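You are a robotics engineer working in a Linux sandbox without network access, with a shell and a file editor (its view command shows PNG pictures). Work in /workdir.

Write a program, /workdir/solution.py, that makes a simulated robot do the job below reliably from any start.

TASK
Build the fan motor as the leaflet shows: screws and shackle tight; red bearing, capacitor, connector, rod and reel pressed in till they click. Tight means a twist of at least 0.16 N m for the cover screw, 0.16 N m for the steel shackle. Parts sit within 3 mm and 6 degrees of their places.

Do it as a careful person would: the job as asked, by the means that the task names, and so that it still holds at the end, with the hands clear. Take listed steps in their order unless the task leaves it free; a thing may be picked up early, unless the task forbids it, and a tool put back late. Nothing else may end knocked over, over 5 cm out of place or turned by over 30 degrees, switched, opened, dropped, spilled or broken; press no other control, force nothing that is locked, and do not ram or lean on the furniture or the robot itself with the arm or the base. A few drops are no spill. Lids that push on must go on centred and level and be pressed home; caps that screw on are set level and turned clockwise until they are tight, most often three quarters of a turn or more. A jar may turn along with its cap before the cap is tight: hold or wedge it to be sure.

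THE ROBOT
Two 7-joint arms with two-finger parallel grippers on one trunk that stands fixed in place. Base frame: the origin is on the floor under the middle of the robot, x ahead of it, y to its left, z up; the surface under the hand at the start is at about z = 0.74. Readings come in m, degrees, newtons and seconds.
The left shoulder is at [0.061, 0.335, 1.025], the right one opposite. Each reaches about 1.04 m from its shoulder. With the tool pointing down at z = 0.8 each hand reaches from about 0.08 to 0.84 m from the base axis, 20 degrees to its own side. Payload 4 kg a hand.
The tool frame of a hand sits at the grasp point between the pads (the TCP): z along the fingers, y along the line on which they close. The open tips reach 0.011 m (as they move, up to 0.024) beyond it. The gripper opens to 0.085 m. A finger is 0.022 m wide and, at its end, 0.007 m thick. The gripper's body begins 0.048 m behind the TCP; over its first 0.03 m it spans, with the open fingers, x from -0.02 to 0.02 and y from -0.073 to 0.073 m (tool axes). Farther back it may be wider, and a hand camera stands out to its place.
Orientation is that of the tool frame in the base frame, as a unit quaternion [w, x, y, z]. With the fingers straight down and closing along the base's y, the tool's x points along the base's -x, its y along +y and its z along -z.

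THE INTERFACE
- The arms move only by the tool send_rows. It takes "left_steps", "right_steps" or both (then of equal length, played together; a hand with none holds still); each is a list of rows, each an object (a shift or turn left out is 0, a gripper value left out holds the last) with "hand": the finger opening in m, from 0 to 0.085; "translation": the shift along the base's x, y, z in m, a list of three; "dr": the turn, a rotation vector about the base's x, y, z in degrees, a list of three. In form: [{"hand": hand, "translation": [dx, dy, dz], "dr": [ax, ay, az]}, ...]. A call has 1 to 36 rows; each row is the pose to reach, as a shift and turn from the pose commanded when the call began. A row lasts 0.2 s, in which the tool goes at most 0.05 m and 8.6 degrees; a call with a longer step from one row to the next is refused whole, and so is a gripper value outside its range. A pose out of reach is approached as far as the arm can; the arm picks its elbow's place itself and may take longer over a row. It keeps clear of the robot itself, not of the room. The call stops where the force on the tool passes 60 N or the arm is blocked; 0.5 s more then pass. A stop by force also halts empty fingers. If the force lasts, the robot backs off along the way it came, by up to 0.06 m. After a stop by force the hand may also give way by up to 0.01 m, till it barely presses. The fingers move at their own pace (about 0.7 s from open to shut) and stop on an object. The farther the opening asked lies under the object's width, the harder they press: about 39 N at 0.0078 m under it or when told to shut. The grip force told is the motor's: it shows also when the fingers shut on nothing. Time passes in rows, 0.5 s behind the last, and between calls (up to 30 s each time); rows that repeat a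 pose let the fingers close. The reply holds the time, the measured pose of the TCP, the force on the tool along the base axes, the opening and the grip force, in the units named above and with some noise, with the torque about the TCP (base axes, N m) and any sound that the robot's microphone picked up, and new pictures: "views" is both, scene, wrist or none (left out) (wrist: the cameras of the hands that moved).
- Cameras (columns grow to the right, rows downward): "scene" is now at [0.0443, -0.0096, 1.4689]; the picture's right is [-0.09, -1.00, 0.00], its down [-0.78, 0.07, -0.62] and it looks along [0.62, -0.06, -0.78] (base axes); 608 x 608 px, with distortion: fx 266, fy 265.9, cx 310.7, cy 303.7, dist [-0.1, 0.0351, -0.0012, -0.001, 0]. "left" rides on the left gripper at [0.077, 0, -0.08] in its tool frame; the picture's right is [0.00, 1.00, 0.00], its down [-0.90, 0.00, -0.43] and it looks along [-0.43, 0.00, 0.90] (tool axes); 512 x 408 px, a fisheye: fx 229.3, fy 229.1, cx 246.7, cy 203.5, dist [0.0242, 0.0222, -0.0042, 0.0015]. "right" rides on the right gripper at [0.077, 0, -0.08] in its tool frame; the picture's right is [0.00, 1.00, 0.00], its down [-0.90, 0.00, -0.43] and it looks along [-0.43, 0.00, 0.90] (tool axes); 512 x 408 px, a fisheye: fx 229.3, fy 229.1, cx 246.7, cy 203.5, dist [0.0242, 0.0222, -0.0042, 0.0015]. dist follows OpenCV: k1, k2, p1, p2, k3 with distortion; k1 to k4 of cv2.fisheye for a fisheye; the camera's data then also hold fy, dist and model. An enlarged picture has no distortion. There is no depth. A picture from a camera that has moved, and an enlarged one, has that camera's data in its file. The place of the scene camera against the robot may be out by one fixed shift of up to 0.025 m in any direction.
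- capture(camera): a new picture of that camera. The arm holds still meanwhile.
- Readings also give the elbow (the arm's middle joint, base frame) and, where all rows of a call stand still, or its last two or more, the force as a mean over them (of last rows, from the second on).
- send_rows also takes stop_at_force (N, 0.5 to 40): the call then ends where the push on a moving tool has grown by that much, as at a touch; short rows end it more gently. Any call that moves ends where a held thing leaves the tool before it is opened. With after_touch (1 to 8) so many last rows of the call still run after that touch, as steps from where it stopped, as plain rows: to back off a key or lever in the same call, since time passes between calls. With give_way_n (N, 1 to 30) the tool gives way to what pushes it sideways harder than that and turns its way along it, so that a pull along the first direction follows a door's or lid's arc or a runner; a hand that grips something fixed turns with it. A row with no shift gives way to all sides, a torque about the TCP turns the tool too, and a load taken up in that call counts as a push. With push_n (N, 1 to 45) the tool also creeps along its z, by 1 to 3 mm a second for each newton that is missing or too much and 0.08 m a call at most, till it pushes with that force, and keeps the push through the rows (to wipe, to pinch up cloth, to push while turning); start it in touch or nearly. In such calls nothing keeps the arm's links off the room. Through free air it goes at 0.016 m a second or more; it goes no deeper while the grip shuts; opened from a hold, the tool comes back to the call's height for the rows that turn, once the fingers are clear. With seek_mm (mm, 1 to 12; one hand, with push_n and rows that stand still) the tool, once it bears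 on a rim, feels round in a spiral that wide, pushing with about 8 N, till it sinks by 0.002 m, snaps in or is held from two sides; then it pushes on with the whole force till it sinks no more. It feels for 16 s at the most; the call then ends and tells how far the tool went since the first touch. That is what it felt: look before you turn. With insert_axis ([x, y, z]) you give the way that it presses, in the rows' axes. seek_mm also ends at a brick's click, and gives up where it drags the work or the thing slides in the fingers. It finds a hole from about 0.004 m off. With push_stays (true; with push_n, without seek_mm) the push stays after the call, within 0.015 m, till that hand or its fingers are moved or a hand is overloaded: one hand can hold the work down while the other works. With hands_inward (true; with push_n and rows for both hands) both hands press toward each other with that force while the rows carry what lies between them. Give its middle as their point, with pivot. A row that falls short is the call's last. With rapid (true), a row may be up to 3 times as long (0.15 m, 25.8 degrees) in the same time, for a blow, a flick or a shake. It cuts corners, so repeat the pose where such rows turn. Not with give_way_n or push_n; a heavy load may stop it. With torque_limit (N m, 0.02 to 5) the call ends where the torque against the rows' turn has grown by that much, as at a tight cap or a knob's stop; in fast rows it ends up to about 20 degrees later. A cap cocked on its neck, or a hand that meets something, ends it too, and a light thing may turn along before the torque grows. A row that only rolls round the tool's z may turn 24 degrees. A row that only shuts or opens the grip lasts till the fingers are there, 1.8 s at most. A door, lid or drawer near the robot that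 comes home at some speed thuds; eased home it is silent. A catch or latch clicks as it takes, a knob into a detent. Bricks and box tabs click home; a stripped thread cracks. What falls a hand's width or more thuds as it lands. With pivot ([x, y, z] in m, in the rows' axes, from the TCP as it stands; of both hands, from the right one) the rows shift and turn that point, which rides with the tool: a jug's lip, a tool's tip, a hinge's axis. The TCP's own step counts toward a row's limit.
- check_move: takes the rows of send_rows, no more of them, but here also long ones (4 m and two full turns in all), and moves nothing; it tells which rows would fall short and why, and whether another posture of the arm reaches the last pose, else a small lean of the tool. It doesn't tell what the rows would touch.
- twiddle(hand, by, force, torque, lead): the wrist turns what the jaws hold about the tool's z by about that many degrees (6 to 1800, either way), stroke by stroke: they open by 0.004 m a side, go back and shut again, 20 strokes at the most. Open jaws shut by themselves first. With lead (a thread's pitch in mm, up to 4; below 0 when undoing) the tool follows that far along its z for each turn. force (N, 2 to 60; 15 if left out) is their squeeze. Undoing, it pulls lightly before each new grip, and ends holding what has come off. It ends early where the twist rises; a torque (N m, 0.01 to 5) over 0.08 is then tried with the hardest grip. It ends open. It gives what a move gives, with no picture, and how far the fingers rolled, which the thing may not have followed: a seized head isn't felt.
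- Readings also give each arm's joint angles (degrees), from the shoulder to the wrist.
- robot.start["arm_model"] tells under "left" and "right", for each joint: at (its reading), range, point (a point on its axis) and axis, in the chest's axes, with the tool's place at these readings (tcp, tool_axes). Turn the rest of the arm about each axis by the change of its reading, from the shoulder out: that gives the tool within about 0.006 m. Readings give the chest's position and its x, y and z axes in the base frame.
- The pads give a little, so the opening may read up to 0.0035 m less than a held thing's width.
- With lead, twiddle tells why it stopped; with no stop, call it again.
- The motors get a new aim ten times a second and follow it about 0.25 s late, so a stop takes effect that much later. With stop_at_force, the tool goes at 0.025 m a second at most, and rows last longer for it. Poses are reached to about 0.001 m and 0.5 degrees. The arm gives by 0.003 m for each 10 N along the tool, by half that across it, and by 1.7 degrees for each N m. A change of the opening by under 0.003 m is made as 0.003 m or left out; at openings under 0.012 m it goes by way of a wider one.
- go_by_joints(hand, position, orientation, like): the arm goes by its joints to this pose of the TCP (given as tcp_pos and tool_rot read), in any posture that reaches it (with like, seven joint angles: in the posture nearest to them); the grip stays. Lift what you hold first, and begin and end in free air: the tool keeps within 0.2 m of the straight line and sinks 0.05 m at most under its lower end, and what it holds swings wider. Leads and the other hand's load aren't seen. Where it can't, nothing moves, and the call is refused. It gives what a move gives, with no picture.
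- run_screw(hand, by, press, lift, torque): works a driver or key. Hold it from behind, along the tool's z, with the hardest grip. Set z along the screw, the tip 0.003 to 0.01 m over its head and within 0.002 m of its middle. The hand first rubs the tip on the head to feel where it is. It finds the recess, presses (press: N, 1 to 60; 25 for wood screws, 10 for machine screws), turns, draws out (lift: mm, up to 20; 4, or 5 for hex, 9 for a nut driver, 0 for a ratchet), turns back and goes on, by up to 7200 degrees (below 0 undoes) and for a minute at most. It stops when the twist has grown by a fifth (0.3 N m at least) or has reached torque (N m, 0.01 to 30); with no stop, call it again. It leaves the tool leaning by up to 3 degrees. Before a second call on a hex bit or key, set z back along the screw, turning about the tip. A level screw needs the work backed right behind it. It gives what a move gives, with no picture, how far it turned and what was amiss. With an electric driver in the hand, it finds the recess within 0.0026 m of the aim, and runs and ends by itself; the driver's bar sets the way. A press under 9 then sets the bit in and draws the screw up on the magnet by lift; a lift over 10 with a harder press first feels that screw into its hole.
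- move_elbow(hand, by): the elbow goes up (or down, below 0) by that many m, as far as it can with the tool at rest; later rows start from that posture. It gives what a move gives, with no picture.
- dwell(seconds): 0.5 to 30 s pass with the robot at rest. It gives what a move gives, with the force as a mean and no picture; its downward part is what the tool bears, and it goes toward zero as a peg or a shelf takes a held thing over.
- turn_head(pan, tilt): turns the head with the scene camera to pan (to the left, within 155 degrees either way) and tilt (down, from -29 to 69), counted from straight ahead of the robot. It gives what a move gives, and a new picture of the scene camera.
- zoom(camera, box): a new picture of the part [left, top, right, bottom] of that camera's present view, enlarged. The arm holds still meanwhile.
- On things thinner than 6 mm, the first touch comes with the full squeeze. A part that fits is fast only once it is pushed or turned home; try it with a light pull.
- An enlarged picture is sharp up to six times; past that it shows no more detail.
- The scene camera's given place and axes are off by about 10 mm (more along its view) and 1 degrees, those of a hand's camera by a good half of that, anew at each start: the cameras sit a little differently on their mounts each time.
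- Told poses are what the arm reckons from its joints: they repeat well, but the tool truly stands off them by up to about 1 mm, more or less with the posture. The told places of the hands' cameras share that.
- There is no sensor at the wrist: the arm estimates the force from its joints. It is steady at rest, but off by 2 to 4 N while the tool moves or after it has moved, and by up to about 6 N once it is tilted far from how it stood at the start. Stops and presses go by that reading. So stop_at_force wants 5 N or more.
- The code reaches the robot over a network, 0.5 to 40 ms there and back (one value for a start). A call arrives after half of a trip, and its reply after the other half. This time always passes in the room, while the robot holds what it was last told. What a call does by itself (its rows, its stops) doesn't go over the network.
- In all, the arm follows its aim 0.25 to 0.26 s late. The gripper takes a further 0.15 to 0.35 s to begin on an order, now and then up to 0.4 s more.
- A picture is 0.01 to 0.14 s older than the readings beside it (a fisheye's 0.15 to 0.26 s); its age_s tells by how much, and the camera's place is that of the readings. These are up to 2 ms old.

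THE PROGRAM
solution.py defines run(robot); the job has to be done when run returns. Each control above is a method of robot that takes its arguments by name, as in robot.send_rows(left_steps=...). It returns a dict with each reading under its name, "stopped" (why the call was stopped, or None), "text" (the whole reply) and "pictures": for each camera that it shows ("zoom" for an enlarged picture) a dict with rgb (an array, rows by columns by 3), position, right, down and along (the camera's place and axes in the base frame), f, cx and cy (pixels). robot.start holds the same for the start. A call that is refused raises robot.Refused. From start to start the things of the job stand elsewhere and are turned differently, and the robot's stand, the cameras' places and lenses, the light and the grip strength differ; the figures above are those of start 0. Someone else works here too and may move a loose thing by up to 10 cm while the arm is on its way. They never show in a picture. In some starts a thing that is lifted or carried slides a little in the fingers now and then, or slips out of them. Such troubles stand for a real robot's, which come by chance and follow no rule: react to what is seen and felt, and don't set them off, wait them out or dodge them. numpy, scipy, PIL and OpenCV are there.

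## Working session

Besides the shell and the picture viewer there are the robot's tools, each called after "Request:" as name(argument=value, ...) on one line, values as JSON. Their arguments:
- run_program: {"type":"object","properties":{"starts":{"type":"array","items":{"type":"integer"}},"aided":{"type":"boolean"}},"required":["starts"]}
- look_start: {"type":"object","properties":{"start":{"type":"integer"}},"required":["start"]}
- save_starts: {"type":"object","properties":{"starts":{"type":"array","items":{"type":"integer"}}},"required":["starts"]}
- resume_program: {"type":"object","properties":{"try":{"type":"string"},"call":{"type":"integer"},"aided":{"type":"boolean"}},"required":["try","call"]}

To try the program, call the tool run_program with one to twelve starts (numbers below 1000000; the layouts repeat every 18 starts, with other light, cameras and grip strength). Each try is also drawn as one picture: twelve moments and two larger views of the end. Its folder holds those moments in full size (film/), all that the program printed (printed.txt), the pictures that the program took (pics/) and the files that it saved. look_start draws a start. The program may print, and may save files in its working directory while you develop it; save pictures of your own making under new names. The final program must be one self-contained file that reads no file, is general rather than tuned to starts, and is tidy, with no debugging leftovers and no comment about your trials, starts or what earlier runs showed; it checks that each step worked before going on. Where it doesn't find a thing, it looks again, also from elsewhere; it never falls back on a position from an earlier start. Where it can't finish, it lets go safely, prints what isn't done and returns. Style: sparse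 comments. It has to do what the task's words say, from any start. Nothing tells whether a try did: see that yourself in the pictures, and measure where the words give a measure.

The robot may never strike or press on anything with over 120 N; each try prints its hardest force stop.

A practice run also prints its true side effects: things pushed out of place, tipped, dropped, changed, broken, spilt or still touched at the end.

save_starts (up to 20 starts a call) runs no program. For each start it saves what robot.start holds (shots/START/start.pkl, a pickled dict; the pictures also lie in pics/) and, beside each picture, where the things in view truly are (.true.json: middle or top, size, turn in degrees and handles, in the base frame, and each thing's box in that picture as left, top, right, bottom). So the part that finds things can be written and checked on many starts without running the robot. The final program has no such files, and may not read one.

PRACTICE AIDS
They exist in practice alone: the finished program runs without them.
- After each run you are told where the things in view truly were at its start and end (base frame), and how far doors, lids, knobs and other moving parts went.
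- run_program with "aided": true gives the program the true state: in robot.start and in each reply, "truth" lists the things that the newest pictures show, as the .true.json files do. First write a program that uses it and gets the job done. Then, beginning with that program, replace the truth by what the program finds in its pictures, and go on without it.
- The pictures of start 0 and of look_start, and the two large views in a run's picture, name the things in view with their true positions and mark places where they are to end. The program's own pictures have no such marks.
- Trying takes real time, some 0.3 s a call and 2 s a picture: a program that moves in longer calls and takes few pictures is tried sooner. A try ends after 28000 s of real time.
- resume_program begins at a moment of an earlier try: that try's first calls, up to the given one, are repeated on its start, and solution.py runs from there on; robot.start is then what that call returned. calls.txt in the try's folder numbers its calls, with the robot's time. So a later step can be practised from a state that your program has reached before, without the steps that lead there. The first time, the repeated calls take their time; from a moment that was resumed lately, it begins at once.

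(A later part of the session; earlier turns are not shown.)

Request:
run_program(starts=[3], aided=true)

```text
start 3: the program ran to its end; ended at 150 s after 123 calls; force stops 0; side effects: none; picture: runs/007_start3/film.png
truly, at the start (base frame, m): rotor ring middle [0.404, 0.21, 0.759], turned -90.0 degrees; copper stator middle [0.554, 0.09, 0.802], turned -90.0 degrees; brass spacer middle [0.414, -0.231, 0.756], turned -7.0 degrees; blue bearing middle [0.584, -0.09, 0.757], turned -90.0 degrees; top motor cover middle [0.522, -0.365, 0.769], turned -90.0 degrees; white bracket middle [0.384, 0.06, 0.763], turned -90.0 degrees; brown canopy middle [0.567, 0.315, 0.789], turned 169.0 degrees; red bearing middle [0.584, -0.025, 0.757], turned -90.0 degrees; yellow capacitor middle [0.487, -0.233, 0.76], turned 24.0 degrees; green connector middle [0.299, -0.178, 0.754], turned -180.0 degrees; short down rod middle [0.584, -0.215, 0.821], turned -90.0 degrees; steel shackle middle [0.394, -0.445, 0.777], turned -90.0 degrees; rubber reel middle [0.394, -0.39, 0.769], turned -90.0 degrees; cross screwdriver middle [0.337, -0.365, 0.767], turned -90.0 degrees; lower motor cover middle [0.427, -0.09, 0.766], turned -90.0 degrees; fan job board middle [0.469, -0.09, 0.754], turned -90.0 degrees
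truly, at the end (base frame, m): rotor ring middle [0.435, -0.091, 0.781], turned -91.0 degrees; copper stator middle [0.435, -0.089, 0.805], turned -91.0 degrees; brass spacer middle [0.434, -0.089, 0.796], turned -2.0 degrees; blue bearing middle [0.435, -0.09, 0.805], turned -90.0 degrees; top motor cover middle [0.427, -0.09, 0.798], turned -91.0 degrees; white bracket middle [0.384, 0.06, 0.763], turned -90.0 degrees; brown canopy middle [0.567, 0.315, 0.789], turned 169.0 degrees; red bearing middle [0.435, -0.089, 0.761], turned -90.0 degrees; cover screw middle [0.614, -0.13, 0.755], turned 41.0 degrees; cover screw middle [0.394, -0.3, 0.76], turned -90.0 degrees; cover screw middle [0.519, -0.491, 0.743], turned -170.0 degrees; yellow capacitor middle [0.487, -0.233, 0.76], turned -174.0 degrees; green connector middle [0.299, -0.178, 0.754], turned 180.0 degrees; short down rod middle [0.584, -0.215, 0.821], turned -90.0 degrees; steel shackle middle [0.394, -0.445, 0.777], turned -90.0 degrees; rubber reel middle [0.394, -0.39, 0.769], turned -90.0 degrees
2 0.7 6.5] T [ 0.17  0.15 -0.03] w 22.0 35.0 None []
  left [1.01 0.8  0.91]
open [433.6 -89.5 817.9] F [ 0.5 -0.7  0.2] T [ 0.17  0.08 -0.01] w 35.2 0.0 None []
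  look spacer [434.79 -88.95 793.71] d [0.51 0.09 1.2 ] tilt 0.39 yaw -2.28 sup 0.81
== blue bearing
  look blue bearing [583.61 -90.5  752.4 ] d [ 0.61 -1.    0.  ] tilt 0.00 yaw -0.87 sup 0.83
  settle [-0.01 -0.3   1.18] [ 0.49  0.5  -0.42] [-0.31 -0.1   0.08]
down [583.3 -90.8 778. ] F [0.  0.5 1.1] T [0.06 0.08 0.18] w 51.3 0.1 None []
grip [583.4 -90.7 778.3] F [-0.1  0.6  1. ] T [0.04 0.04 0.14] w 34.8 35.4 None []
  look blue bearing [583.31 -91.13 792.57] d [ 0.1  -0.83  0.37] tilt 0.53 yaw -0.70 sup 0.80
  look blue bearing [434.84 -89.31 877.73] d [-0.14  0.24  0.05] tilt 0.24 yaw -0.05 sup 0.79
  look stator [434.23 -89.58 758.12] d [-0.05 -0.54  0.  ] tilt 0.47 yaw -1.89 sup 0.68
  settle [-0.14  0.49  0.61] [-0.34  0.29 -0.59] [ 0.46 -0.41  0.31]
insert [434.3 -89.3 826.1] F [-0.1 -0.6  3.8] T [0.1  0.01 0.06] w 34.8 35.4 None []
  left [ 0.3  -0.1   0.11]
open [434.2 -89.1 823.8] F [ 0.5 -0.3  0.9] T [ 0.15  0.07 -0.04] w 46.9 0.0 None []
  look blue bearing [433.82 -89.48 799.77] d [-0.41  0.1  -0.75] tilt 0.47 yaw 1.07 sup 0.74
== cover
  look cover [ 529.18 -364.46  752.4 ] d [ 0.58  0.24 -0.  ] tilt 0.00 yaw 0.05 sup 0.50
  settle [-0.08 -0.84 -0.21] [ 0.02 -0.14 -0.11]
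down [ 529.6 -364.3  799.8] F [ 0.7 -0.6  1.5] T [ 0.18  0.06 -0.05] w 64.0 0.0 None []
grip [ 529.7 -364.4  800. ] F [ 1.2 -0.2  0.5] T [0.02 0.06 0.01] w 48.0 31.9 None []
  look cover [ 528.9  -363.11  792.23] d [-0.18  0.95  0.23] tilt 0.61 yaw 0.18 sup 0.49
  look cover [434.45 -89.23 846.38] d [ 0.07 -0.01  0.05] tilt 0.19 yaw 0.11 sup 0.48
  look base [434.58 -90.78 752.2 ] d [ 0.01 -1.83  0.  ] tilt 0.00 yaw -0.89 sup 0.58
  settle [ 0.01  0.44 -0.03] [ 0.01 -0.36  0.47] [ 0.11  0.44 -0.63]
insert [434.9 -92.  836.7] F [ 1.5  0.4 -3.1] T [ 0.06  0.13 -0.06] w 48.0 32.0 stopped in row 9 (right hand): the force on the tool changed by as much as was asked; the commanded pose now lies on the row's line, as far along as the tool got ["stopped in row 9 (right hand): the force on the tool changed by as much as was asked; the commanded pose now lies on the row's line, as far along as the tool got"]
  left [ 0.17 -0.15  8.17]
open [435.1 -91.9 836.8] F [ 0.8  0.1 -0.4] T [ 0.    0.08 -0.06] w 62.7 0.0 None []
  look cover [434.19 -89.86 781.45] d [-0.39  0.91  0.25] tilt 0.67 yaw -0.68 sup 0.55
271.26993465423584
```

```bash
cd /workdir; cat runs/007*/printed.txt | head -c 9000
```

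```text
== red bearing
  look red bearing [583.2  -26.57 752.4 ] d [ 0.2  -1.57 -0.  ] tilt 0.00 yaw 0.70 sup 0.75
  settle [-0.1  -0.43  0.8 ] [ 0.1   0.17 -0.  ]
down [583.7 -27.  780. ] F [ 0.7 -0.1  1.2] T [ 0.04  0.1  -0.01] w 48.4 0.1 None []
grip [583.7 -27.1 780.3] F [0.6 0.1 1.1] T [ 0.    0.09 -0.02] w 31.9 35.4 None []
  look red bearing [583.2  -26.02 792.81] d [0.8  0.45 0.11] tilt 0.41 yaw 0.00 sup 0.78
  look red bearing [433.82 -90.08 785.89] d [-0.36 -0.14  0.28] tilt 0.13 yaw 0.30 sup 0.87
  look base [434.27 -91.02 752.11] d [ 1.07 -1.02 -0.29] tilt 0.00 yaw 0.05 sup 0.46
  settle [-0.78  0.3  -0.42] [ 0.82 -0.6   0.28] [-0.28  0.7   0.38]
insert [434.5 -91.1 785.4] F [-0.4 -0.8  6.1] T [ 0.13  0.12 -0.03] w 31.9 35.3 None []
  left [0.45 0.57 2.78]
open [434.5 -91.1 785.5] F [ 0.1 -0.2  1.2] T [ 0.14  0.02 -0.01] w 43.6 0.0 None []
  look red bearing [433.53 -91.12 755.1 ] d [-0.74 -0.1  -0.02] tilt 7.94 yaw -0.47 sup 0.49
touch [433.4 -90.8 791.1] F [ 0.1 -0.9  1.8] T [ 0.3   0.09 -0.06] w 0.0 29.2 stopped in row 5 (right hand): the force on the tool changed by as much as was asked; the commanded pose now lies on the row's line, as far along as the tool got ["stopped in row 5 (right hand): the force on the tool changed by as much as was asked; the commanded pose now lies on the row's line, as far along as the tool got"]
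push 10 [433.4 -90.6 790.9] F [-1.4 -1.8  9.7] T [ 0.25  0.16 -0.05] w 0.0 26.3 None []
push 20 [433.5 -90.4 790.7] F [-3.4 -3.5 20. ] T [ 0.21  0.23 -0.04] w 0.0 25.8 None []
push 30 [433.  -90.7 789.9] F [-6.2 -5.2 30.4] T [ 0.1   0.28 -0.02] w 0.0 25.7 None ['heard: snap']
push 40 [433.1 -90.6 789.9] F [-8.9 -7.  41.1] T [0.05 0.33 0.  ] w 0.0 26.1 None []
  look red bearing [434.52 -90.11 757.03] d [0.99 1.01 1.93] tilt 0.54 yaw -2.42 sup 0.90
== ring
  look ring [403.75 210.38 752.4 ] d [-0.25  0.38 -0.  ] tilt 0.00 yaw -0.44 sup 0.44
  settle [-0.65  0.32 -0.15] [0.45 0.42 0.05] [0.45 0.42 0.05]
down [403.5 277.7 780.7] F [-0.5 -0.6  1.1] T [ 0.12 -0.08 -0.15] w 28.8 0.0 None []
grip [403.6 277.3 780.9] F [ 0.  -1.   0.5] T [-0.1  -0.03 -0.15] w 14.3 36.0 None []
  look ring [403.69 211.27 791.18] d [-0.02  0.85 -0.82] tilt 0.81 yaw -0.37 sup 0.29
  look ring [434.36 -91.74 806.11] d [ 0.77 -0.68  0.3 ] tilt 0.89 yaw -0.96 sup 0.35
  look base [435.2  -89.91 752.15] d [0.93 1.11 0.04] tilt 0.00 yaw 0.47 sup 0.28
  settle [-0.3   0.84  0.28] [-0.2   0.04 -0.12]
insert [435.5 -23.7 806.1] F [ 0.4  0.  -2.1] T [ 0.05 -0.06 -0.03] w 14.3 36.2 None []
  left [ 0.63 -0.83  4.2 ]
open [435.5 -24.  805.3] F [0.  0.8 0.2] T [-0.13 -0.09 -0.06] w 26.0 0.0 None []
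  look ring [434.77 -90.11 772.78] d [-0.43 -0.2  -0.78] tilt 1.27 yaw -1.76 sup 0.47
== stator
  look stator [553.69  90.72 755.  ] d [-1.31  0.42  0.  ] tilt 0.00 yaw 0.38 sup 0.68
  settle [0.71 0.38 1.16] [ 0.11 -0.02 -0.34] [-0.09 -0.02 -0.74]
down [554.2  90.3 845.5] F [0.3 0.1 0.3] T [ 0.   -0.1  -0.06] w 30.8 0.0 None []
grip [554.1  90.4 845.5] F [-0.3  0.4  1.7] T [ 0.04 -0.15 -0.15] w 14.7 29.9 None []
  look stator [552.67  89.94 794.84] d [ 0.26 -0.45  0.63] tilt 0.16 yaw 0.03 sup 0.55
  look stator [435.72 -91.98 790.29] d [ 0.08 -2.44 -0.74] tilt 2.19 yaw -2.06 sup 0.52
  look base [434.57 -88.95 752.2 ] d [-0.63  0.96  0.05] tilt 0.00 yaw 0.13 sup 0.51
  settle [-0.22 -0.06 -0.96] [-0.02  0.34  0.84] [-0.22 -0.66  0.24]
insert [435.2 -89.2 848.9] F [ 1.1 -0.3 -8.3] T [-0.11  0.09 -0.01] w 14.7 29.2 stopped in row 4 (left hand): the force on the tool changed by as much as was asked; the commanded pose now lies on the row's line, as far along as the tool got ["stopped in row 4 (left hand): the force on the tool changed by as much as was asked; the commanded pose now lies on the row's line, as far along as the tool got"]
  left [0.06 0.27 3.04]
open [435.3 -89.2 849.1] F [0.2 0.7 0. ] T [-0.03 -0.03 -0.1 ] w 35.2 0.1 None []
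  look stator [434.45 -88.82 758.13] d [-0.12  0.14  2.93] tilt 0.03 yaw -1.90 sup 0.66
== spacer
  look spacer [ 413.97 -230.65  752.4 ] d [0.67 0.55 0.  ] tilt 0.00 yaw 0.04 sup 0.62
  settle [ 0.43  0.25 -0.2 ] [ 0.43 -1.15  0.1 ] [-0.47  0.05  0.2 ]
down [ 413.9 -230.5  778.3] F [1.3 0.8 1.5] T [-0.01  0.14  0.03] w 38.7 0.1 None []
grip [ 413.7 -230.4  778.4] F [2.  1.  1.6] T [-0.09  0.27  0.  ] w 22.4 35.5 None []
  look spacer [ 414.85 -229.51  793.87] d [0.99 0.64 1.57] tilt 0.39 yaw 0.33 sup 0.59
  look spacer [435.05 -88.19 877.11] d [ 0.1   0.48 -0.17] tilt 0.08 yaw -2.87 sup 0.57
  look stator [434.28 -89.04 758.11] d [-0.17 -0.22 -0.02] tilt 0.64 yaw -1.90 sup 0.64
  settle [-0.6  -0.46  0.7 ] [ 0.7   0.44 -0.5 ] [-0.6  -0.46  0.8 ]
insert [433.9 -89.3 818. ] F [1.2 0.7 6.5] T [ 0.17  0.15 -0.03] w 22.0 35.0 None []
  left [1.01 0.8  0.91]
open [433.6 -89.5 817.9] F [ 0.5 -0.7  0.2] T [ 0.17  0.08 -0.01] w 35.2 0.0 None []
  look spacer [434.79 -88.95 793.71] d [0.51 0.09 1.2 ] tilt 0.39 yaw -2.28 sup 0.81
== blue bearing
  look blue bearing [583.61 -90.5  752.4 ] d [ 0.61 -1.    0.  ] tilt 0.00 yaw -0.87 sup 0.83
  settle [-0.01 -0.3   1.18] [ 0.49  0.5  -0.42] [-0.31 -0.1   0.08]
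down [583.3 -90.8 778. ] F [0.  0.5 1.1] T [0.06 0.08 0.18] w 51.3 0.1 None []
grip [583.4 -90.7 778.3] F [-0.1  0.6  1. ] T [0.04 0.04 0.14] w 34.8 35.4 None []
  look blue bearing [583.31 -91.13 792.57] d [ 0.1  -0.83  0.37] tilt 0.53 yaw -0.70 sup 0.80
  look blue bearing [434.84 -89.31 877.73] d [-0.14  0.24  0.05] tilt 0.24 yaw -0.05 sup 0.79
  look stator [434.23 -89.58 758.12] d [-0.05 -0.54  0.  ] tilt 0.47 yaw -1.89 sup 0.68
  settle [-0.14  0.49  0.61] [-0.34  0.29 -0.59] [ 0.46 -0.41  0.31]
insert [434.3 -89.3 826.1] F [-0.1 -0.6  3.8] T [0.1  0.01 0.06] w 34.8 35.4 None []
  left [ 0.3  -0.1   0.11]
open [434.2 -89.1 823.8] F [ 0.5 -0.3  0.9] T [ 0.15  0.07 -0.04] w 46.9 0.0 None []
  look blue bearing [433.82 -89.48 799.77] d [-0.41  0.1  -0.75] tilt 0.47 yaw 1.07 sup 0.74
== cover
  look cover [ 529.18 -364.46  752.4 ] d [ 0.58  0.24 -0.  ] tilt 0.00 yaw 0.05 sup 0.50
  settle [-0.08 -0.84 -0.21] [ 0.02 -0.14 -0.11]
down [ 529.6 -364.3  799.8] F [ 0.7 -0.6  1.5] T [ 0.18  0.06 -0.05] w 64.0 0.0 None []
grip [ 529.7 -364.4  800. ] F [ 1.2 -0.2  0.5] T [0.02 0.06 0.01] w 48.0 31.9 None []
  look cover [ 528.9  -363.11  792.23] d [-0.18  0.95  0.23] tilt 0.61 yaw 0.18 sup 0.49
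  look cover [434.45 -89.23 846.38] d [ 0.07 -0.01  0.05] tilt 0.19 yaw 0.11 sup 0.48
  look base [434.58 -90.78 752.2 ] d [ 0.01 -1.83  0.  ] tilt 0.00 yaw -0.89 sup 0.58
  settle [ 0.01  0.44 -0.03] [ 0.01 -0.36  0.47] [ 0.11  0.44 -0.63]
insert [434.9 -92.  836.7] F [ 1.5  0.4 -3.1] T [ 0.06  0.13 -0.06] w 48.0 32.0 stopped in row 9 (right hand): the force on the tool changed by as much as was asked; the commanded pose now lies on the row's line, as far along as the tool got ["stopped in row 9 (right hand): the force on the tool changed by as much as was asked; the commanded pose now lies on the row's line, as far along as the tool got"]
  left [ 0.17 -0.15  8.17]
open [435.1 -91.9 836.8] F [ 0.8  0.1 -0.4] T [ 0.    0.08 -0.06] w 62.7 0.0 None []
  look cover [434.19 -89.86 781.45] d [-0.39  0.91  0.25] tilt 0.67 yaw -0.68 sup 0.55
271.26993465423584
```

```bash
cd /workdir; ls; ls dev src runs; cat src/a_geom.py; cat src/b_parts.py
```

```text
dev
pics
runs
shots
solution.py
src
start0
dev:
__pycache__
base.py
hdr.py
m3.pkl
mont.py
tools.py

runs:
002_start0
003_start3
004_start3
005_start3
006_start3
007_start3

src:
a_geom.py
b_parts.py
c_vision.py
d_arm.py
"""Builds the fan motor. Lengths are in millimetres and angles in degrees, except in calls to the robot."""
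import itertools
from collections import namedtuple

import cv2
import numpy as np
from scipy.spatial import Delaunay
from scipy.spatial.transform import Rotation

X, Y, Z = np.eye(3)


def unit(v):
    v = np.asarray(v, float)
    return v / np.maximum(np.linalg.norm(v, axis=-1, keepdims=True), 1e-9)


def norm(v):
    return float(np.linalg.norm(v))


def turn(axis, degrees):
    return Rotation.from_rotvec(unit(axis) * degrees, degrees=True).as_matrix()


def rotvec(matrix):
    return Rotation.from_matrix(matrix).as_rotvec(degrees=True)


def angle(a, b):
    return float(np.degrees(np.arccos(np.clip(unit(a) @ unit(b), -1, 1))))


def swing(a, b):
    """The shortest turn that takes direction a to direction b."""
    axis = np.cross(a, b)
    return turn(axis if norm(axis) > 1e-9 else np.cross(a, [0.6, 0.8, 0.1]), angle(a, b))


def flat(v):
    return np.array([v[0], v[1], 0.0])


def bearing_of(v):
    return float(np.degrees(np.arctan2(v[1], v[0])))


def wrap(degrees, period=360):
    return (degrees + period / 2) % period - period / 2


class Pose:
    def __init__(self, p=(0, 0, 0), R=np.eye(3)):
        self.p, self.R = np.array(p, float), np.array(R, float)

    def __matmul__(self, other):
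        return Pose(self.R @ other.p + self.p, self.R @ other.R)

    def __call__(self, points):
        return np.asarray(points, float) @ self.R.T + self.p

    def __add__(self, shift):
        return Pose(self.p + shift, self.R)

    def inv(self):
        return Pose(-self.R.T @ self.p, self.R.T)

    def turned(self, R, about):
        return Pose(about + R @ (self.p - about), R @ self.R)

    @property
    def tilt(self):
        return angle(self.R[:, 2], Z)

    @property
    def yaw(self):
        return bearing_of((swing(self.R[:, 2], Z) @ self.R)[:, 0])


# ---------------------------------------------------------------- solids

# Edges are rows of start, end and the normals of both faces; smooth edges show only as outlines.
Solid = namedtuple("Solid", "triangles edges sharp")


def lathe(profile, sides=24, smooth=()):
    """A solid of revolution about z; the (radius, z) profile runs from below round the outside to the top."""
    profile = np.array(profile, float)
    closed = profile[0, 0] > 0 and profile[-1, 0] > 0 and len(profile) > 2
    a = np.arange(sides + 1) * 2 * np.pi / sides
    spokes = np.c_[np.cos(a), np.sin(a), 0 * a]
    between = unit(spokes[1:] + spokes[:-1])
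    rings = [r * spokes / np.cos(np.pi / sides) ** (2 / 3) + z * Z for r, z in profile]
    count = len(profile)
    triangles, edges, sharp, normals = [], [], [], {}
    for i in range(count if closed else count - 1):
        j = (i + 1) % count
        dr, dz = unit(profile[j] - profile[i])
        normals[i] = n = dz * between - dr * Z
        low, high = rings[i], rings[j]
        if profile[i, 0] > 0:
            triangles.append(np.stack([low[:-1], low[1:], high[1:]], 1))
        if profile[j, 0] > 0:
            triangles.append(np.stack([low[:-1], high[1:], high[:-1]], 1))
        if dz:
            edges.append(np.stack([low[:-1], high[:-1], n, np.roll(n, 1, 0)], 1))
            sharp += [False] * sides
    for i in range(count):
        if profile[i, 0] > 0:
            after, before = normals.get(i), normals.get((i - 1) % count)
            after, before = (before if after is None else after), (after if before is None else before)
            edges.append(np.stack([rings[i][:-1], rings[i][1:], after, before], 1))
            sharp += [i not in smooth] * sides
    return Solid(np.concatenate(triangles), np.concatenate(edges), np.array(sharp))


def prism(polygon, z0, z1):
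    """A counter-clockwise polygon drawn out along z."""
    polygon = np.array(polygon, float)
    low, high = (np.c_[polygon, np.full(len(polygon), z)] for z in (z0, z1))
    low2, high2 = np.roll(low, -1, 0), np.roll(high, -1, 0)
    n = unit(np.cross(low2 - low, Z))
    up = np.tile(Z, (len(n), 1))
    cap = [t for t in Delaunay(polygon).simplices
           if cv2.pointPolygonTest(polygon.astype(np.float32), tuple(polygon[t].mean(0)), False) > 0]
    cap = np.array(cap)
    triangles = np.concatenate([np.stack([low, low2, high2], 1), np.stack([low, high2, high], 1),
                                high[cap], low[cap[:, ::-1]]])
    edges = np.concatenate([np.stack([low, low2, n, -up], 1), np.stack([high, high2, n, up], 1),
                            np.stack([low, high, n, np.roll(n, 1, 0)], 1)])
    return Solid(triangles, edges, np.einsum("ij,ij->i", edges[:, 2], edges[:, 3]) < 0.8)


def box(x0, x1, y0, y1, z0, z1):
    return prism([(x0, y0), (x1, y0), (x1, y1), (x0, y1)], z0, z1)


def spot(x, y, z, radius):
    return moved(lathe([(radius, 0.05), (0, 0.05)], 12), Pose((x, y, z)))


def moved(solid, pose):
    edges = np.concatenate([pose(solid.edges[:, :2]), solid.edges[:, 2:] @ pose.R.T], 1)
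    return Solid(pose(solid.triangles), edges, solid.sharp)


def hidden(points, eye, triangles):
    """Which points lie behind one of the triangles, seen from the eye."""
    t = (triangles - eye).astype(np.float32)
    n = np.cross(t[:, 1] - t[:, 0], t[:, 2] - t[:, 0])
    facing = np.einsum("ij,ij->i", n, t[:, 0]) < -1e-6
    t, n = t[facing], unit(n[facing]).astype(np.float32)
    rays = (points - eye).astype(np.float32)
    behind = rays @ n.T < np.einsum("ij,ij->i", n, t[:, 0]) - 0.12
    for k in range(3):
        behind &= rays @ np.cross(t[:, k], t[:, k - 1]).T >= 0
    return behind.any(1)


class Shape:
    def __init__(self, spacing, *solids):
        self.solids = solids
        self.triangles = np.concatenate([s.triangles for s in solids])
        edges, sharp = np.concatenate([s.edges for s in solids]), np.concatenate([s.sharp for s in solids])
        along = edges[:, 1] - edges[:, 0]
        length = np.linalg.norm(along, axis=1)
        count = np.maximum(1, np.round(length / spacing)).astype(int)
        self.source = which = np.repeat(np.arange(len(edges)), count)
        share = np.concatenate([(np.arange(c) + 0.5) / c for c in count])
        self.points = edges[which, 0] + share[:, None] * along[which]
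        self.tangents, self.normals, self.sharp = unit(along)[which], edges[which, 2:], sharp[which]
        self.lengths = (length / count)[which]
        self.corners = np.unique(self.triangles.reshape(-1, 3).round(2), axis=0)
        self.low, self.high = self.corners.min(0), self.corners.max(0)
        self.middle = np.array([0, 0, (self.low[2] + self.high[2]) / 2])
        self.radius = np.linalg.norm(self.corners - self.middle, axis=1).max()

    def outline(self, eye):
        """The indices of the edge points that show from the eye, given in the shape's frame."""
        front = np.einsum("ikj,ij->ik", self.normals, eye - self.points) > 0
        shown = np.flatnonzero(np.where(self.sharp, front.any(1), front[:, 0] != front[:, 1]))
        return shown[~hidden(self.points[shown], eye, self.triangles)]
# ---------------------------------------------------------------- the parts, with z up and the origin at the foot

EAR_ANGLES = (180, 60, -60)
EAR_RADIUS = 85.0
UPRIGHT = Pose(R=[[0, 0, 1], [1, 0, 0], [0, 1, 0]])


def ears(z0, z1):
    ear = prism([(77, -11.6), (92.6, -9.3), (93.6, -8), (93.6, 8), (92.6, 9.3), (77, 11.6)], z0, z1)
    return [moved(s, Pose(R=turn(Z, a))) for a in EAR_ANGLES for s in (ear, spot(EAR_RADIUS, 0, z1, 2.8))]


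def circle_of(count, radius, phase=0.0):
    return [radius * turn(Z, phase + 360 * i / count)[:2, 0] for i in range(count)]


def race(outer, seal, bore, height):
    return Shape(1.2, lathe([(outer - 0.8, 0), (outer, 1), (outer, height - 1), (outer - 0.8, height),
                             (seal[0], height), (seal[1], height), (bore + 0.8, height), (bore, height - 1),
                             (bore, 0.5)], 32))


def pocket(y, half_x, half_y, z0, z1):
    return [box(-half_x - 1.5, half_x + 1.5, y + s * half_y - 0.75 + 0.75 * s, y + s * half_y + 0.75 + 0.75 * s, z0, z1)
            for s in (-1, 1)] + [box(s * (half_x + 0.75) - 0.75, s * (half_x + 0.75) + 0.75, y - half_y, y + half_y, z0, z1)
                                 for s in (-1, 1)]


def fork(x0, x1):
    prong = [(3.4, 36), (14.9, 36), (12, 49.7), (5.8, 49.7), (3.4, 45.3)]
    return [moved(s, UPRIGHT) for s in (prism(prong, x0, x1), prism([(-y, z) for y, z in prong[::-1]], x0, x1),
                                        box(-14.9, 14.9, 18.9, 36, x0, x1))]


POCKETS = {"capacitor": -26.0, "connector": 24.0}
SHAPES = {
    "base": Shape(3, lathe([(0, 0), (52, 0), (79.2, 18.3), (79.2, 29), (75.7, 29), (74.5, 27.7), (74.5, 21.4),
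                            (64.1, 21.5), (50.5, 4), (22, 3), (22.1, 8.8), (17.1, 8.8), (16.3, 3), (0, 3)], 48),
                  *ears(19, 29)),
    "red bearing": race(16, (13, 9.2), 6.2, 10),
    "ring": Shape(3, lathe([(74, 0), (74, 11.5), (74, 14), (61.3, 14), (61.3, 11.5), (61.3, 0)], 48)),
    "stator": Shape(2, lathe([(0, 0), (6, 0), (6, 15), (59.6, 15), (59.6, 29.2), (9.5, 29.2), (9.5, 34.4),
                              (7.4, 34.4), (7.4, 92.8), (6, 94.3), (0, 94.3)], 32)),
    "spacer": Shape(1.2, lathe([(11.4, 0), (11.4, 8), (8.5, 8), (7.75, 7), (7.75, 0.5)], 32)),
    "blue bearing": race(17.5, (14.5, 10.8), 7.75, 11),
    "cover": Shape(3, lathe([(79.2, 0), (79.2, 10.4), (68, 10.4), (53.2, 24.2), (24.1, 24.2), (24.1, 35),
                             (12.15, 35), (12.15, 32), (19, 32), (19, 21), (52, 21), (74.5, 7), (74.5, 0)], 48),
                   *ears(0, 4), *[spot(x, y, 24.2, 3.3) for x, y in circle_of(12, 39.6)]),
    "screw": Shape(0.6, lathe([(0, 0), (2.4, 0), (2.4, 12), (4.5, 12), (4.5, 15), (3.5, 16.1), (0, 16.1)], 20)),
    "bracket": Shape(2, lathe([(11.6, 0), (11.6, 6), (42.2, 6), (42.2, 9.3), (11.6, 9.3), (11.6, 18.6), (8.6, 18.6),
                               (7.8, 17.8), (7.8, 0)], 32),
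                     *pocket(POCKETS["capacitor"], 18.3, 8.8, 9.3, 13.3),
                     *pocket(POCKETS["connector"], 14.3, 6.8, 9.3, 13.3)),
    "capacitor": Shape(1.5, box(-18, 18, -8.5, 8.5, 0, 26), *[spot(x, 0, 26, 1.8) for x in (-10, 10)]),
    "connector": Shape(1.2, box(-14, 14, -6.5, 6.5, 0, 18), *[spot(x, 0, 18, 2.2) for x in (-9, 0, 9)]),
    "rod": Shape(2, lathe([(0, 0), (13.4, 0), (13.4, 43), (10.25, 43), (10.25, 123.5), (5.8, 123.5), (5.8, 138.5),
                           (0, 138.5)])),
    "canopy": Shape(2.5, lathe([(51, 0), (48.2, 35.4), (17.9, 57.8), (17.9, 78), (11.5, 78), (10.9, 77), (10.9, 56),
                                (46, 34), (49, 0)], 40)),
    "shackle": Shape(1.5, lathe([(0, 0), (13.9, 0), (13.9, 16)]), box(-14.5, 14.5, -14.9, 14.9, 16, 18.9),
                     *fork(11.5, 14.5), *fork(-14.5, -11.5)),
    "reel": Shape(1.2, lathe([(0, 0), (2.9, 0), (2.9, 7.5), (15, 7.5), (16.7, 9), (16.7, 13), (14, 18), (16.7, 23),
                              (16.7, 27), (15, 28.5), (2.9, 28.5), (2.9, 36), (0, 36)], 32, smooth=(4, 5, 7, 8))),
    "driver": Shape(2.5, lathe([(0, 0), (3, 5), (3, 102), (11, 102), (13.8, 107), (13.5, 126), (16.5, 160),
                                (16.8, 188), (13.5, 199), (7, 203.5), (0, 204)], 20, smooth=(1, 3, 4, 6, 8, 9))),
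}


def finger_tip(width):
    """How far the tips reach beyond the TCP."""
    return np.sqrt(57.15 ** 2 - (width / 2 - 6.2) ** 2) - 32.6


def hand_boxes(width):
    """The hand as boxes in the tool's frame: the pads come first."""
    gap, tip = width / 2, finger_tip(width)
    finger = [(-11, 11, gap, gap + 6.5, tip - 37.5, tip), (-7.5, 7.5, gap + 6.5, gap + 13.5, tip - 40, tip - 6),
              (-17.5, 17.5, gap + 1, gap + 34, tip - 56, tip - 39), (-19.5, 19.5, 8, 63 + width / 6, -95, tip - 54)]
    fingers = [(b[0], b[1], *sorted((s * b[2], s * b[3])), b[4], b[5]) for b in finger for s in (1, -1)]
    return np.array(fingers + [(-15, 15, -30, 30, -100, -48), (-38, 38, -38, 38, -180, -98),
                               (-56, -29, -21, 21, -123, -83), (30, 101, -17, 17, -126, -81),
                               (30, 84, -46, 46, -174, -130), (-46, 46, -46, 46, -340, -180)], float)


def pads(width):
    return Shape(1.2, *[box(*b) for b in hand_boxes(width)[:2]])


def hand_triangles(width):
    return np.concatenate([box(*b).triangles for b in hand_boxes(width)[:9] + [-0.6, 0.6] * 3])
```

```bash
cd /workdir; cat src/c_vision.py; cat src/d_arm.py
```

```text
# ---------------------------------------------------------------- pictures and model fitting

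class View:
    """An enlarged picture. Its camera is the told pose followed by the mount's correction."""

    def __init__(self, picture, mount=Pose(), blockers=None):
        axes = np.array([picture[k] for k in ("right", "down", "along")], float).T
        self.told = Pose(np.array(picture["position"]) * 1000, Rotation.from_matrix(axes).as_matrix())
        self.camera = self.told @ mount
        self.f, self.centre = picture["f"], np.array([picture["cx"], picture["cy"]])
        self.rgb = np.asarray(picture["rgb"])
        self.blockers = blockers
        self.size = np.array(self.rgb.shape[1::-1])
        self.slopes = {}

    def project(self, points):
        local = (points - self.camera.p) @ self.camera.R
        return local[..., :2] / np.maximum(local[..., 2:], 1) * self.f + self.centre

    def ray(self, pixels):
        pixels = (np.asarray(pixels, float) - self.centre) / self.f
        return np.concatenate([pixels, np.ones_like(pixels[..., :1])], -1) @ self.camera.R.T

    def on_plane(self, pixels, z):
        ray = self.ray(pixels)
        return self.camera.p + ray * (z - self.camera.p[2]) / ray[..., 2:]

    def scale(self, point):
        """Pixels per millimetre at a point."""
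        return self.f / ((point - self.camera.p) @ self.camera.R[:, 2])

    def sees(self, points, margin=3):
        pixels = self.project(points)
        seen = ((pixels > margin) & (pixels < self.size - 1 - margin)).all(1)
        if self.blockers is not None and len(points):
            seen &= ~hidden(points, self.camera.p, self.blockers)
        return seen

    def slope(self, blur):
        """Colour gradients along columns and rows, in units of the picture's grain."""
        if blur not in self.slopes:
            tone = cv2.GaussianBlur(np.log(self.rgb.astype(np.float32) + 25), (0, 0), blur)
            both = [cv2.Sobel(tone, cv2.CV_32F, k, 1 - k) for k in (1, 0)]
            grain = np.median(np.sqrt((both[0][::3, ::3] ** 2 + both[1][::3, ::3] ** 2).sum(2)))
            self.slopes[blur] = [g / max(grain, 0.04 / blur) for g in both]
        return self.slopes[blur]

    def edges(self, shape, pose):
        """The visible edge points of a shape: their indices, places, pixels and normals in the picture."""
        shown = shape.outline(pose.inv()(self.camera.p))
        shown = shown[self.sees(pose(shape.points[shown]))]
        points = pose(shape.points[shown])
        pixels = self.project(points)
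        along = self.project(points + shape.tangents[shown] @ pose.R.T) - pixels
        weights = np.linalg.norm(along, axis=1) * shape.lengths[shown] / self.scale(pose.p)
        return shown, points, pixels, unit(along)[:, ::-1] * [1, -1], weights

    def contrast(self, pixels, normals, offsets, blur):
        """The gradient across each edge, less that along it, at offsets along its normal."""
        at = (pixels[:, None] + offsets[:, None] * normals[:, None]).astype(np.float32)
        gx, gy = (cv2.remap(g, at, None, cv2.INTER_CUBIC) for g in self.slope(blur))
        nx, ny = normals[:, 0, None, None], normals[:, 1, None, None]
        across, along = (np.linalg.norm(g, axis=2) for g in (gx * nx + gy * ny, gy * nx - gx * ny))
        return np.maximum(across - 1.5 * along, 0), across


def match_edges(view, shape, pose, reach):
    """For each visible edge point: the offset (mm) of the likeliest picture edge, its weight and its Jacobian."""
    shown, points, pixels, normals, weights = view.edges(shape, pose)
    if len(shown) < 3:
        return shown[:0], np.zeros(0), np.zeros(0), np.zeros((0, 3)), np.zeros((0, 3))
    scale = view.scale(pose(shape.middle))
    span = max(reach * scale, 2.0)
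    step = max(0.5, span / 16)
    offsets = np.arange(-np.ceil(span / step) - 1, np.ceil(span / step) + 2) * step
    clean, across = view.contrast(pixels, normals, offsets, 1.0 if step < 1 else 2.0)
    middle = across[:, 1:-1]
    peaks = (middle >= across[:, :-2]) & (middle > across[:, 2:])
    strength = peaks * clean[:, 1:-1] ** 2 / (clean[:, 1:-1] ** 2 + 25)
    k = np.argmax(strength * np.exp(-(offsets[1:-1] / span) ** 2), axis=1)
    rows = np.arange(len(k))
    a, b, c = (across[rows, k + j] for j in range(3))
    found = offsets[k + 1] + step * np.clip((a - c) / (2 * np.minimum(a - 2 * b + c, -1e-6)), -1, 1)
    local = (points - view.camera.p) @ view.camera.R
    pull = np.c_[normals, -np.einsum("ij,ij->i", normals, local[:, :2] / local[:, 2:])] * view.f / local[:, 2:]
    return shown, found / scale, weights * strength[rows, k], pull @ view.camera.R.T / scale, points


def support(views, shape, pose, slack=0.3):
    """The share of a shape's visible edges that the pictures show."""
    got = total = 0.0
    for view in views:
        _, offsets, weights, _, _ = match_edges(view, shape, pose, slack)
        limit = max(slack, 1.2 / view.scale(pose.p))
        got += weights @ np.exp(-(offsets / limit) ** 2)
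        total += view.edges(shape, pose)[4].sum()
    return got / max(total, 1e-6)


def refine(views, shape, pose, reach=2.0, firm=(0, 0, 0, 0, 0, 0), rounds=7):
    """Fits a pose to the edges. firm holds the start's weight for turns about and shifts along the base axes."""
    start = pose
    firm = np.array(firm, float) * np.repeat([shape.radius ** 2, 1], 3)
    damping = 0.05 * np.repeat([shape.radius ** 2, 1], 3)
    for window in np.geomspace(reach, min(reach, 0.4), rounds):
        middle = pose(shape.middle)
        found = [match_edges(view, shape, pose, window) for view in views]
        offsets, weights, pulls, points = (np.concatenate([f[k] for f in found]) for k in range(1, 5))
        jacobian = np.c_[np.cross(points - middle, pulls), pulls]
        drift = np.r_[np.radians(rotvec(pose.R @ start.R.T)), middle - start(shape.middle)]
        step = np.zeros(6)
        for width in (0.7, 0.45, 0.3):
            w = weights / (1 + ((offsets - jacobian @ step) / (width * window)) ** 2) ** 2
            step = np.linalg.solve(jacobian.T * w @ jacobian + np.diag(firm + damping),
                                   jacobian.T * w @ offsets - firm * drift)
        pose = pose.turned(Rotation.from_rotvec(step[:3]).as_matrix(), middle) + step[3:]
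    return pose


def calibrate(views, shape, pose, mount, reach):
    """Fits the mount of a hand's camera along with the pose of a level thing that all views show."""
    for window in np.geomspace(reach, 0.4, 8):
        rows, offsets, weights = [], [], []
        for view in views:
            view.camera = camera = view.told @ mount
            _, found, weight, pulls, points = match_edges(view, shape, pose, window)
            rows.append(np.c_[np.cross(points - pose.p, pulls)[:, 2], pulls,
                              -np.cross(points - camera.p, pulls) @ camera.R, -pulls @ camera.R])
            offsets.append(found)
            weights.append(weight)
        jacobian, offsets, weights = map(np.concatenate, (rows, offsets, weights))
        step = np.zeros(10)
        for width in (1, 0.6, 0.4):
            w = weights / (1 + ((offsets - jacobian @ step) / (width * window)) ** 2) ** 2
            step = np.linalg.solve(jacobian.T * w @ jacobian + 0.01 * np.eye(10), jacobian.T * w @ offsets)
        pose = pose.turned(turn(Z, np.degrees(step[0])), pose.p) + step[1:4]
        mount = mount @ Pose(step[7:], Rotation.from_rotvec(step[4:7]).as_matrix())
    for view in views:
        view.camera = view.told @ mount
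    return pose, mount
# ---------------------------------------------------------------- arms

class Trouble(Exception):
    """A step did not work."""


DOWN = np.diag([-1.0, 1.0, -1.0])
SIDES = {"left": 1, "right": -1}


def tool_turn(yaw, pointing=-Z):
    return swing(-Z, pointing) @ turn(Z, yaw) @ DOWN


def tool_yaw(R):
    return bearing_of((swing(R[:, 2], -Z) @ R @ DOWN)[:, 0])


def window(lens, local, radius):
    """The box of a camera's picture that holds a ball, given in the camera's frame."""
    middle, half = local[:2] / local[2], radius / local[2]
    rim = np.c_[middle + half * np.array([(-1, 0), (0, -1), (1, 0), (0, 1)]), np.ones(4)]
    K = np.array([[lens["f"], 0, lens["cx"]], [0, lens.get("fy", lens["f"]), lens["cy"]], [0, 0, 1]])
    project = cv2.fisheye.projectPoints if lens.get("model") == "fisheye" else cv2.projectPoints
    pixels = project(rim[None], np.zeros(3), np.zeros(3), K, np.array(lens.get("dist", np.zeros(4)), float))[0]
    size = np.array(lens["rgb"].shape[1::-1])
    corners = np.clip(pixels.reshape(4, 2)[[0, 1, 2, 3], [0, 1, 0, 1]], 0, np.tile(size, 2))
    if local[2] < 10 or min(corners[2:] - corners[:2]) < 12:
        raise Trouble("the place is out of the camera's view")
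    return [int(round(c)) for c in corners]


class Arm:
    def __init__(self, robot, side, readings):
        self.robot, self.side, self.readings = robot, side, readings
        self.lens = robot.start["pictures"][side]
        self.lens_pose = self.pose.inv() @ View(self.lens).told
        self.mount = Pose()
        model = robot.start["arm_model"][side]
        self.shoulder = (np.array(model["point"][1]) + robot.start["chest position"]) * 1000
        self.roll_sign = -np.sign(np.dot(model["axis"][6], model["tool_axes"][2]))

    def read(self, name):
        return np.array(self.readings[f"{self.side}_{name}"], float)

    @property
    def pose(self):
        return Pose(self.read("tcp_pos") * 1000, Rotation.from_quat(np.roll(self.read("tool_rot"), -1)).as_matrix())

    @property
    def width(self):
        return float(self.read("gripper_width")) * 1000

    @property
    def camera(self):
        """The camera's pose in the tool's frame."""
        return self.lens_pose @ self.mount

    def call(self, name, **arguments):
        try:
            reply = getattr(self.robot, name)(**arguments)
        except self.robot.Refused as refusal:
            raise Trouble(f"{name} was refused: {refusal}")
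        self.readings.update(reply)
        return reply

    def roll(self, pose):
        """About where the last joint stands at a pose, counted like the tool's yaw."""
        return wrap(tool_yaw(pose.R) - bearing_of(pose.p - self.shoulder) - 180)

    def route(self, goals, step=45, swivel=7.5):
        """Poses through the goals, turning the way round that the wrist allows."""
        poses, start = [], self.pose
        joint = self.roll_sign * self.read("joint angles")[6]
        roll = joint + wrap(self.roll(start) - joint)
        for goal in goals:
            yaw = tool_yaw(start.R)
            by = wrap(tool_yaw(goal.R) - yaw)
            roll += by - wrap(bearing_of(goal.p - self.shoulder) - bearing_of(start.p - self.shoulder))
            if abs(roll) > 180 and abs(by) > 25 or abs(roll) > 215:
                by, roll = by + wrap(roll) - roll, wrap(roll)

            def at(share):
                pointing = start.R[:, 2] + share * (goal.R[:, 2] - start.R[:, 2])
                return Pose(start.p + share * (goal.p - start.p), tool_turn(yaw + share * by, pointing))

            turning = 12 * max(norm(rotvec(at((i + 1) / 12).R @ at(i / 12).R.T)) for i in range(12))
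            count = int(np.ceil(max(norm(goal.p - start.p) / step, turning / swivel, 1)))
            poses += [at((i + 1) / count) for i in range(count)]
            start = goal
        return poses

    @staticmethod
    def rows(start, poses, width=None):
        rows = [{"translation": ((q.p - start.p) / 1000).tolist(), "dr": rotvec(q.R @ start.R.T).tolist()}
                for q in poses]
        return rows if width is None else [dict(row, hand=float(np.clip(width, 0, 85)) / 1000) for row in rows]

    def send(self, rows, **options):
        return self.call("send_rows", **{self.side + "_steps": rows}, **options)

    def move(self, *goals, width=None, step=45, **options):
        poses = self.route(goals, step) + [goals[-1]]
        start = self.pose
        for first in range(0, len(poses), 22):
            part = poses[first:first + 22]
            reply = self.send(self.rows(start, part, width), **options)
            if reply["stopped"]:
                break
            start = part[-1]
        return reply

    def grip(self, width):
        return self.send([{"hand": float(np.clip(width, 0, 85)) / 1000}])

    def aiming(self, point, distance, R):
        """The tool's pose whose camera looks straight at a point."""
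        return Pose(point - R @ self.camera(distance * Z), R)

    def view(self, point, radius, blockers=None):
        local = (self.pose @ self.camera).inv()(point)
        reply = self.call("zoom", camera=self.side, box=window(self.lens, local, radius))
        return View(reply["pictures"]["zoom"], self.mount, blockers)
```

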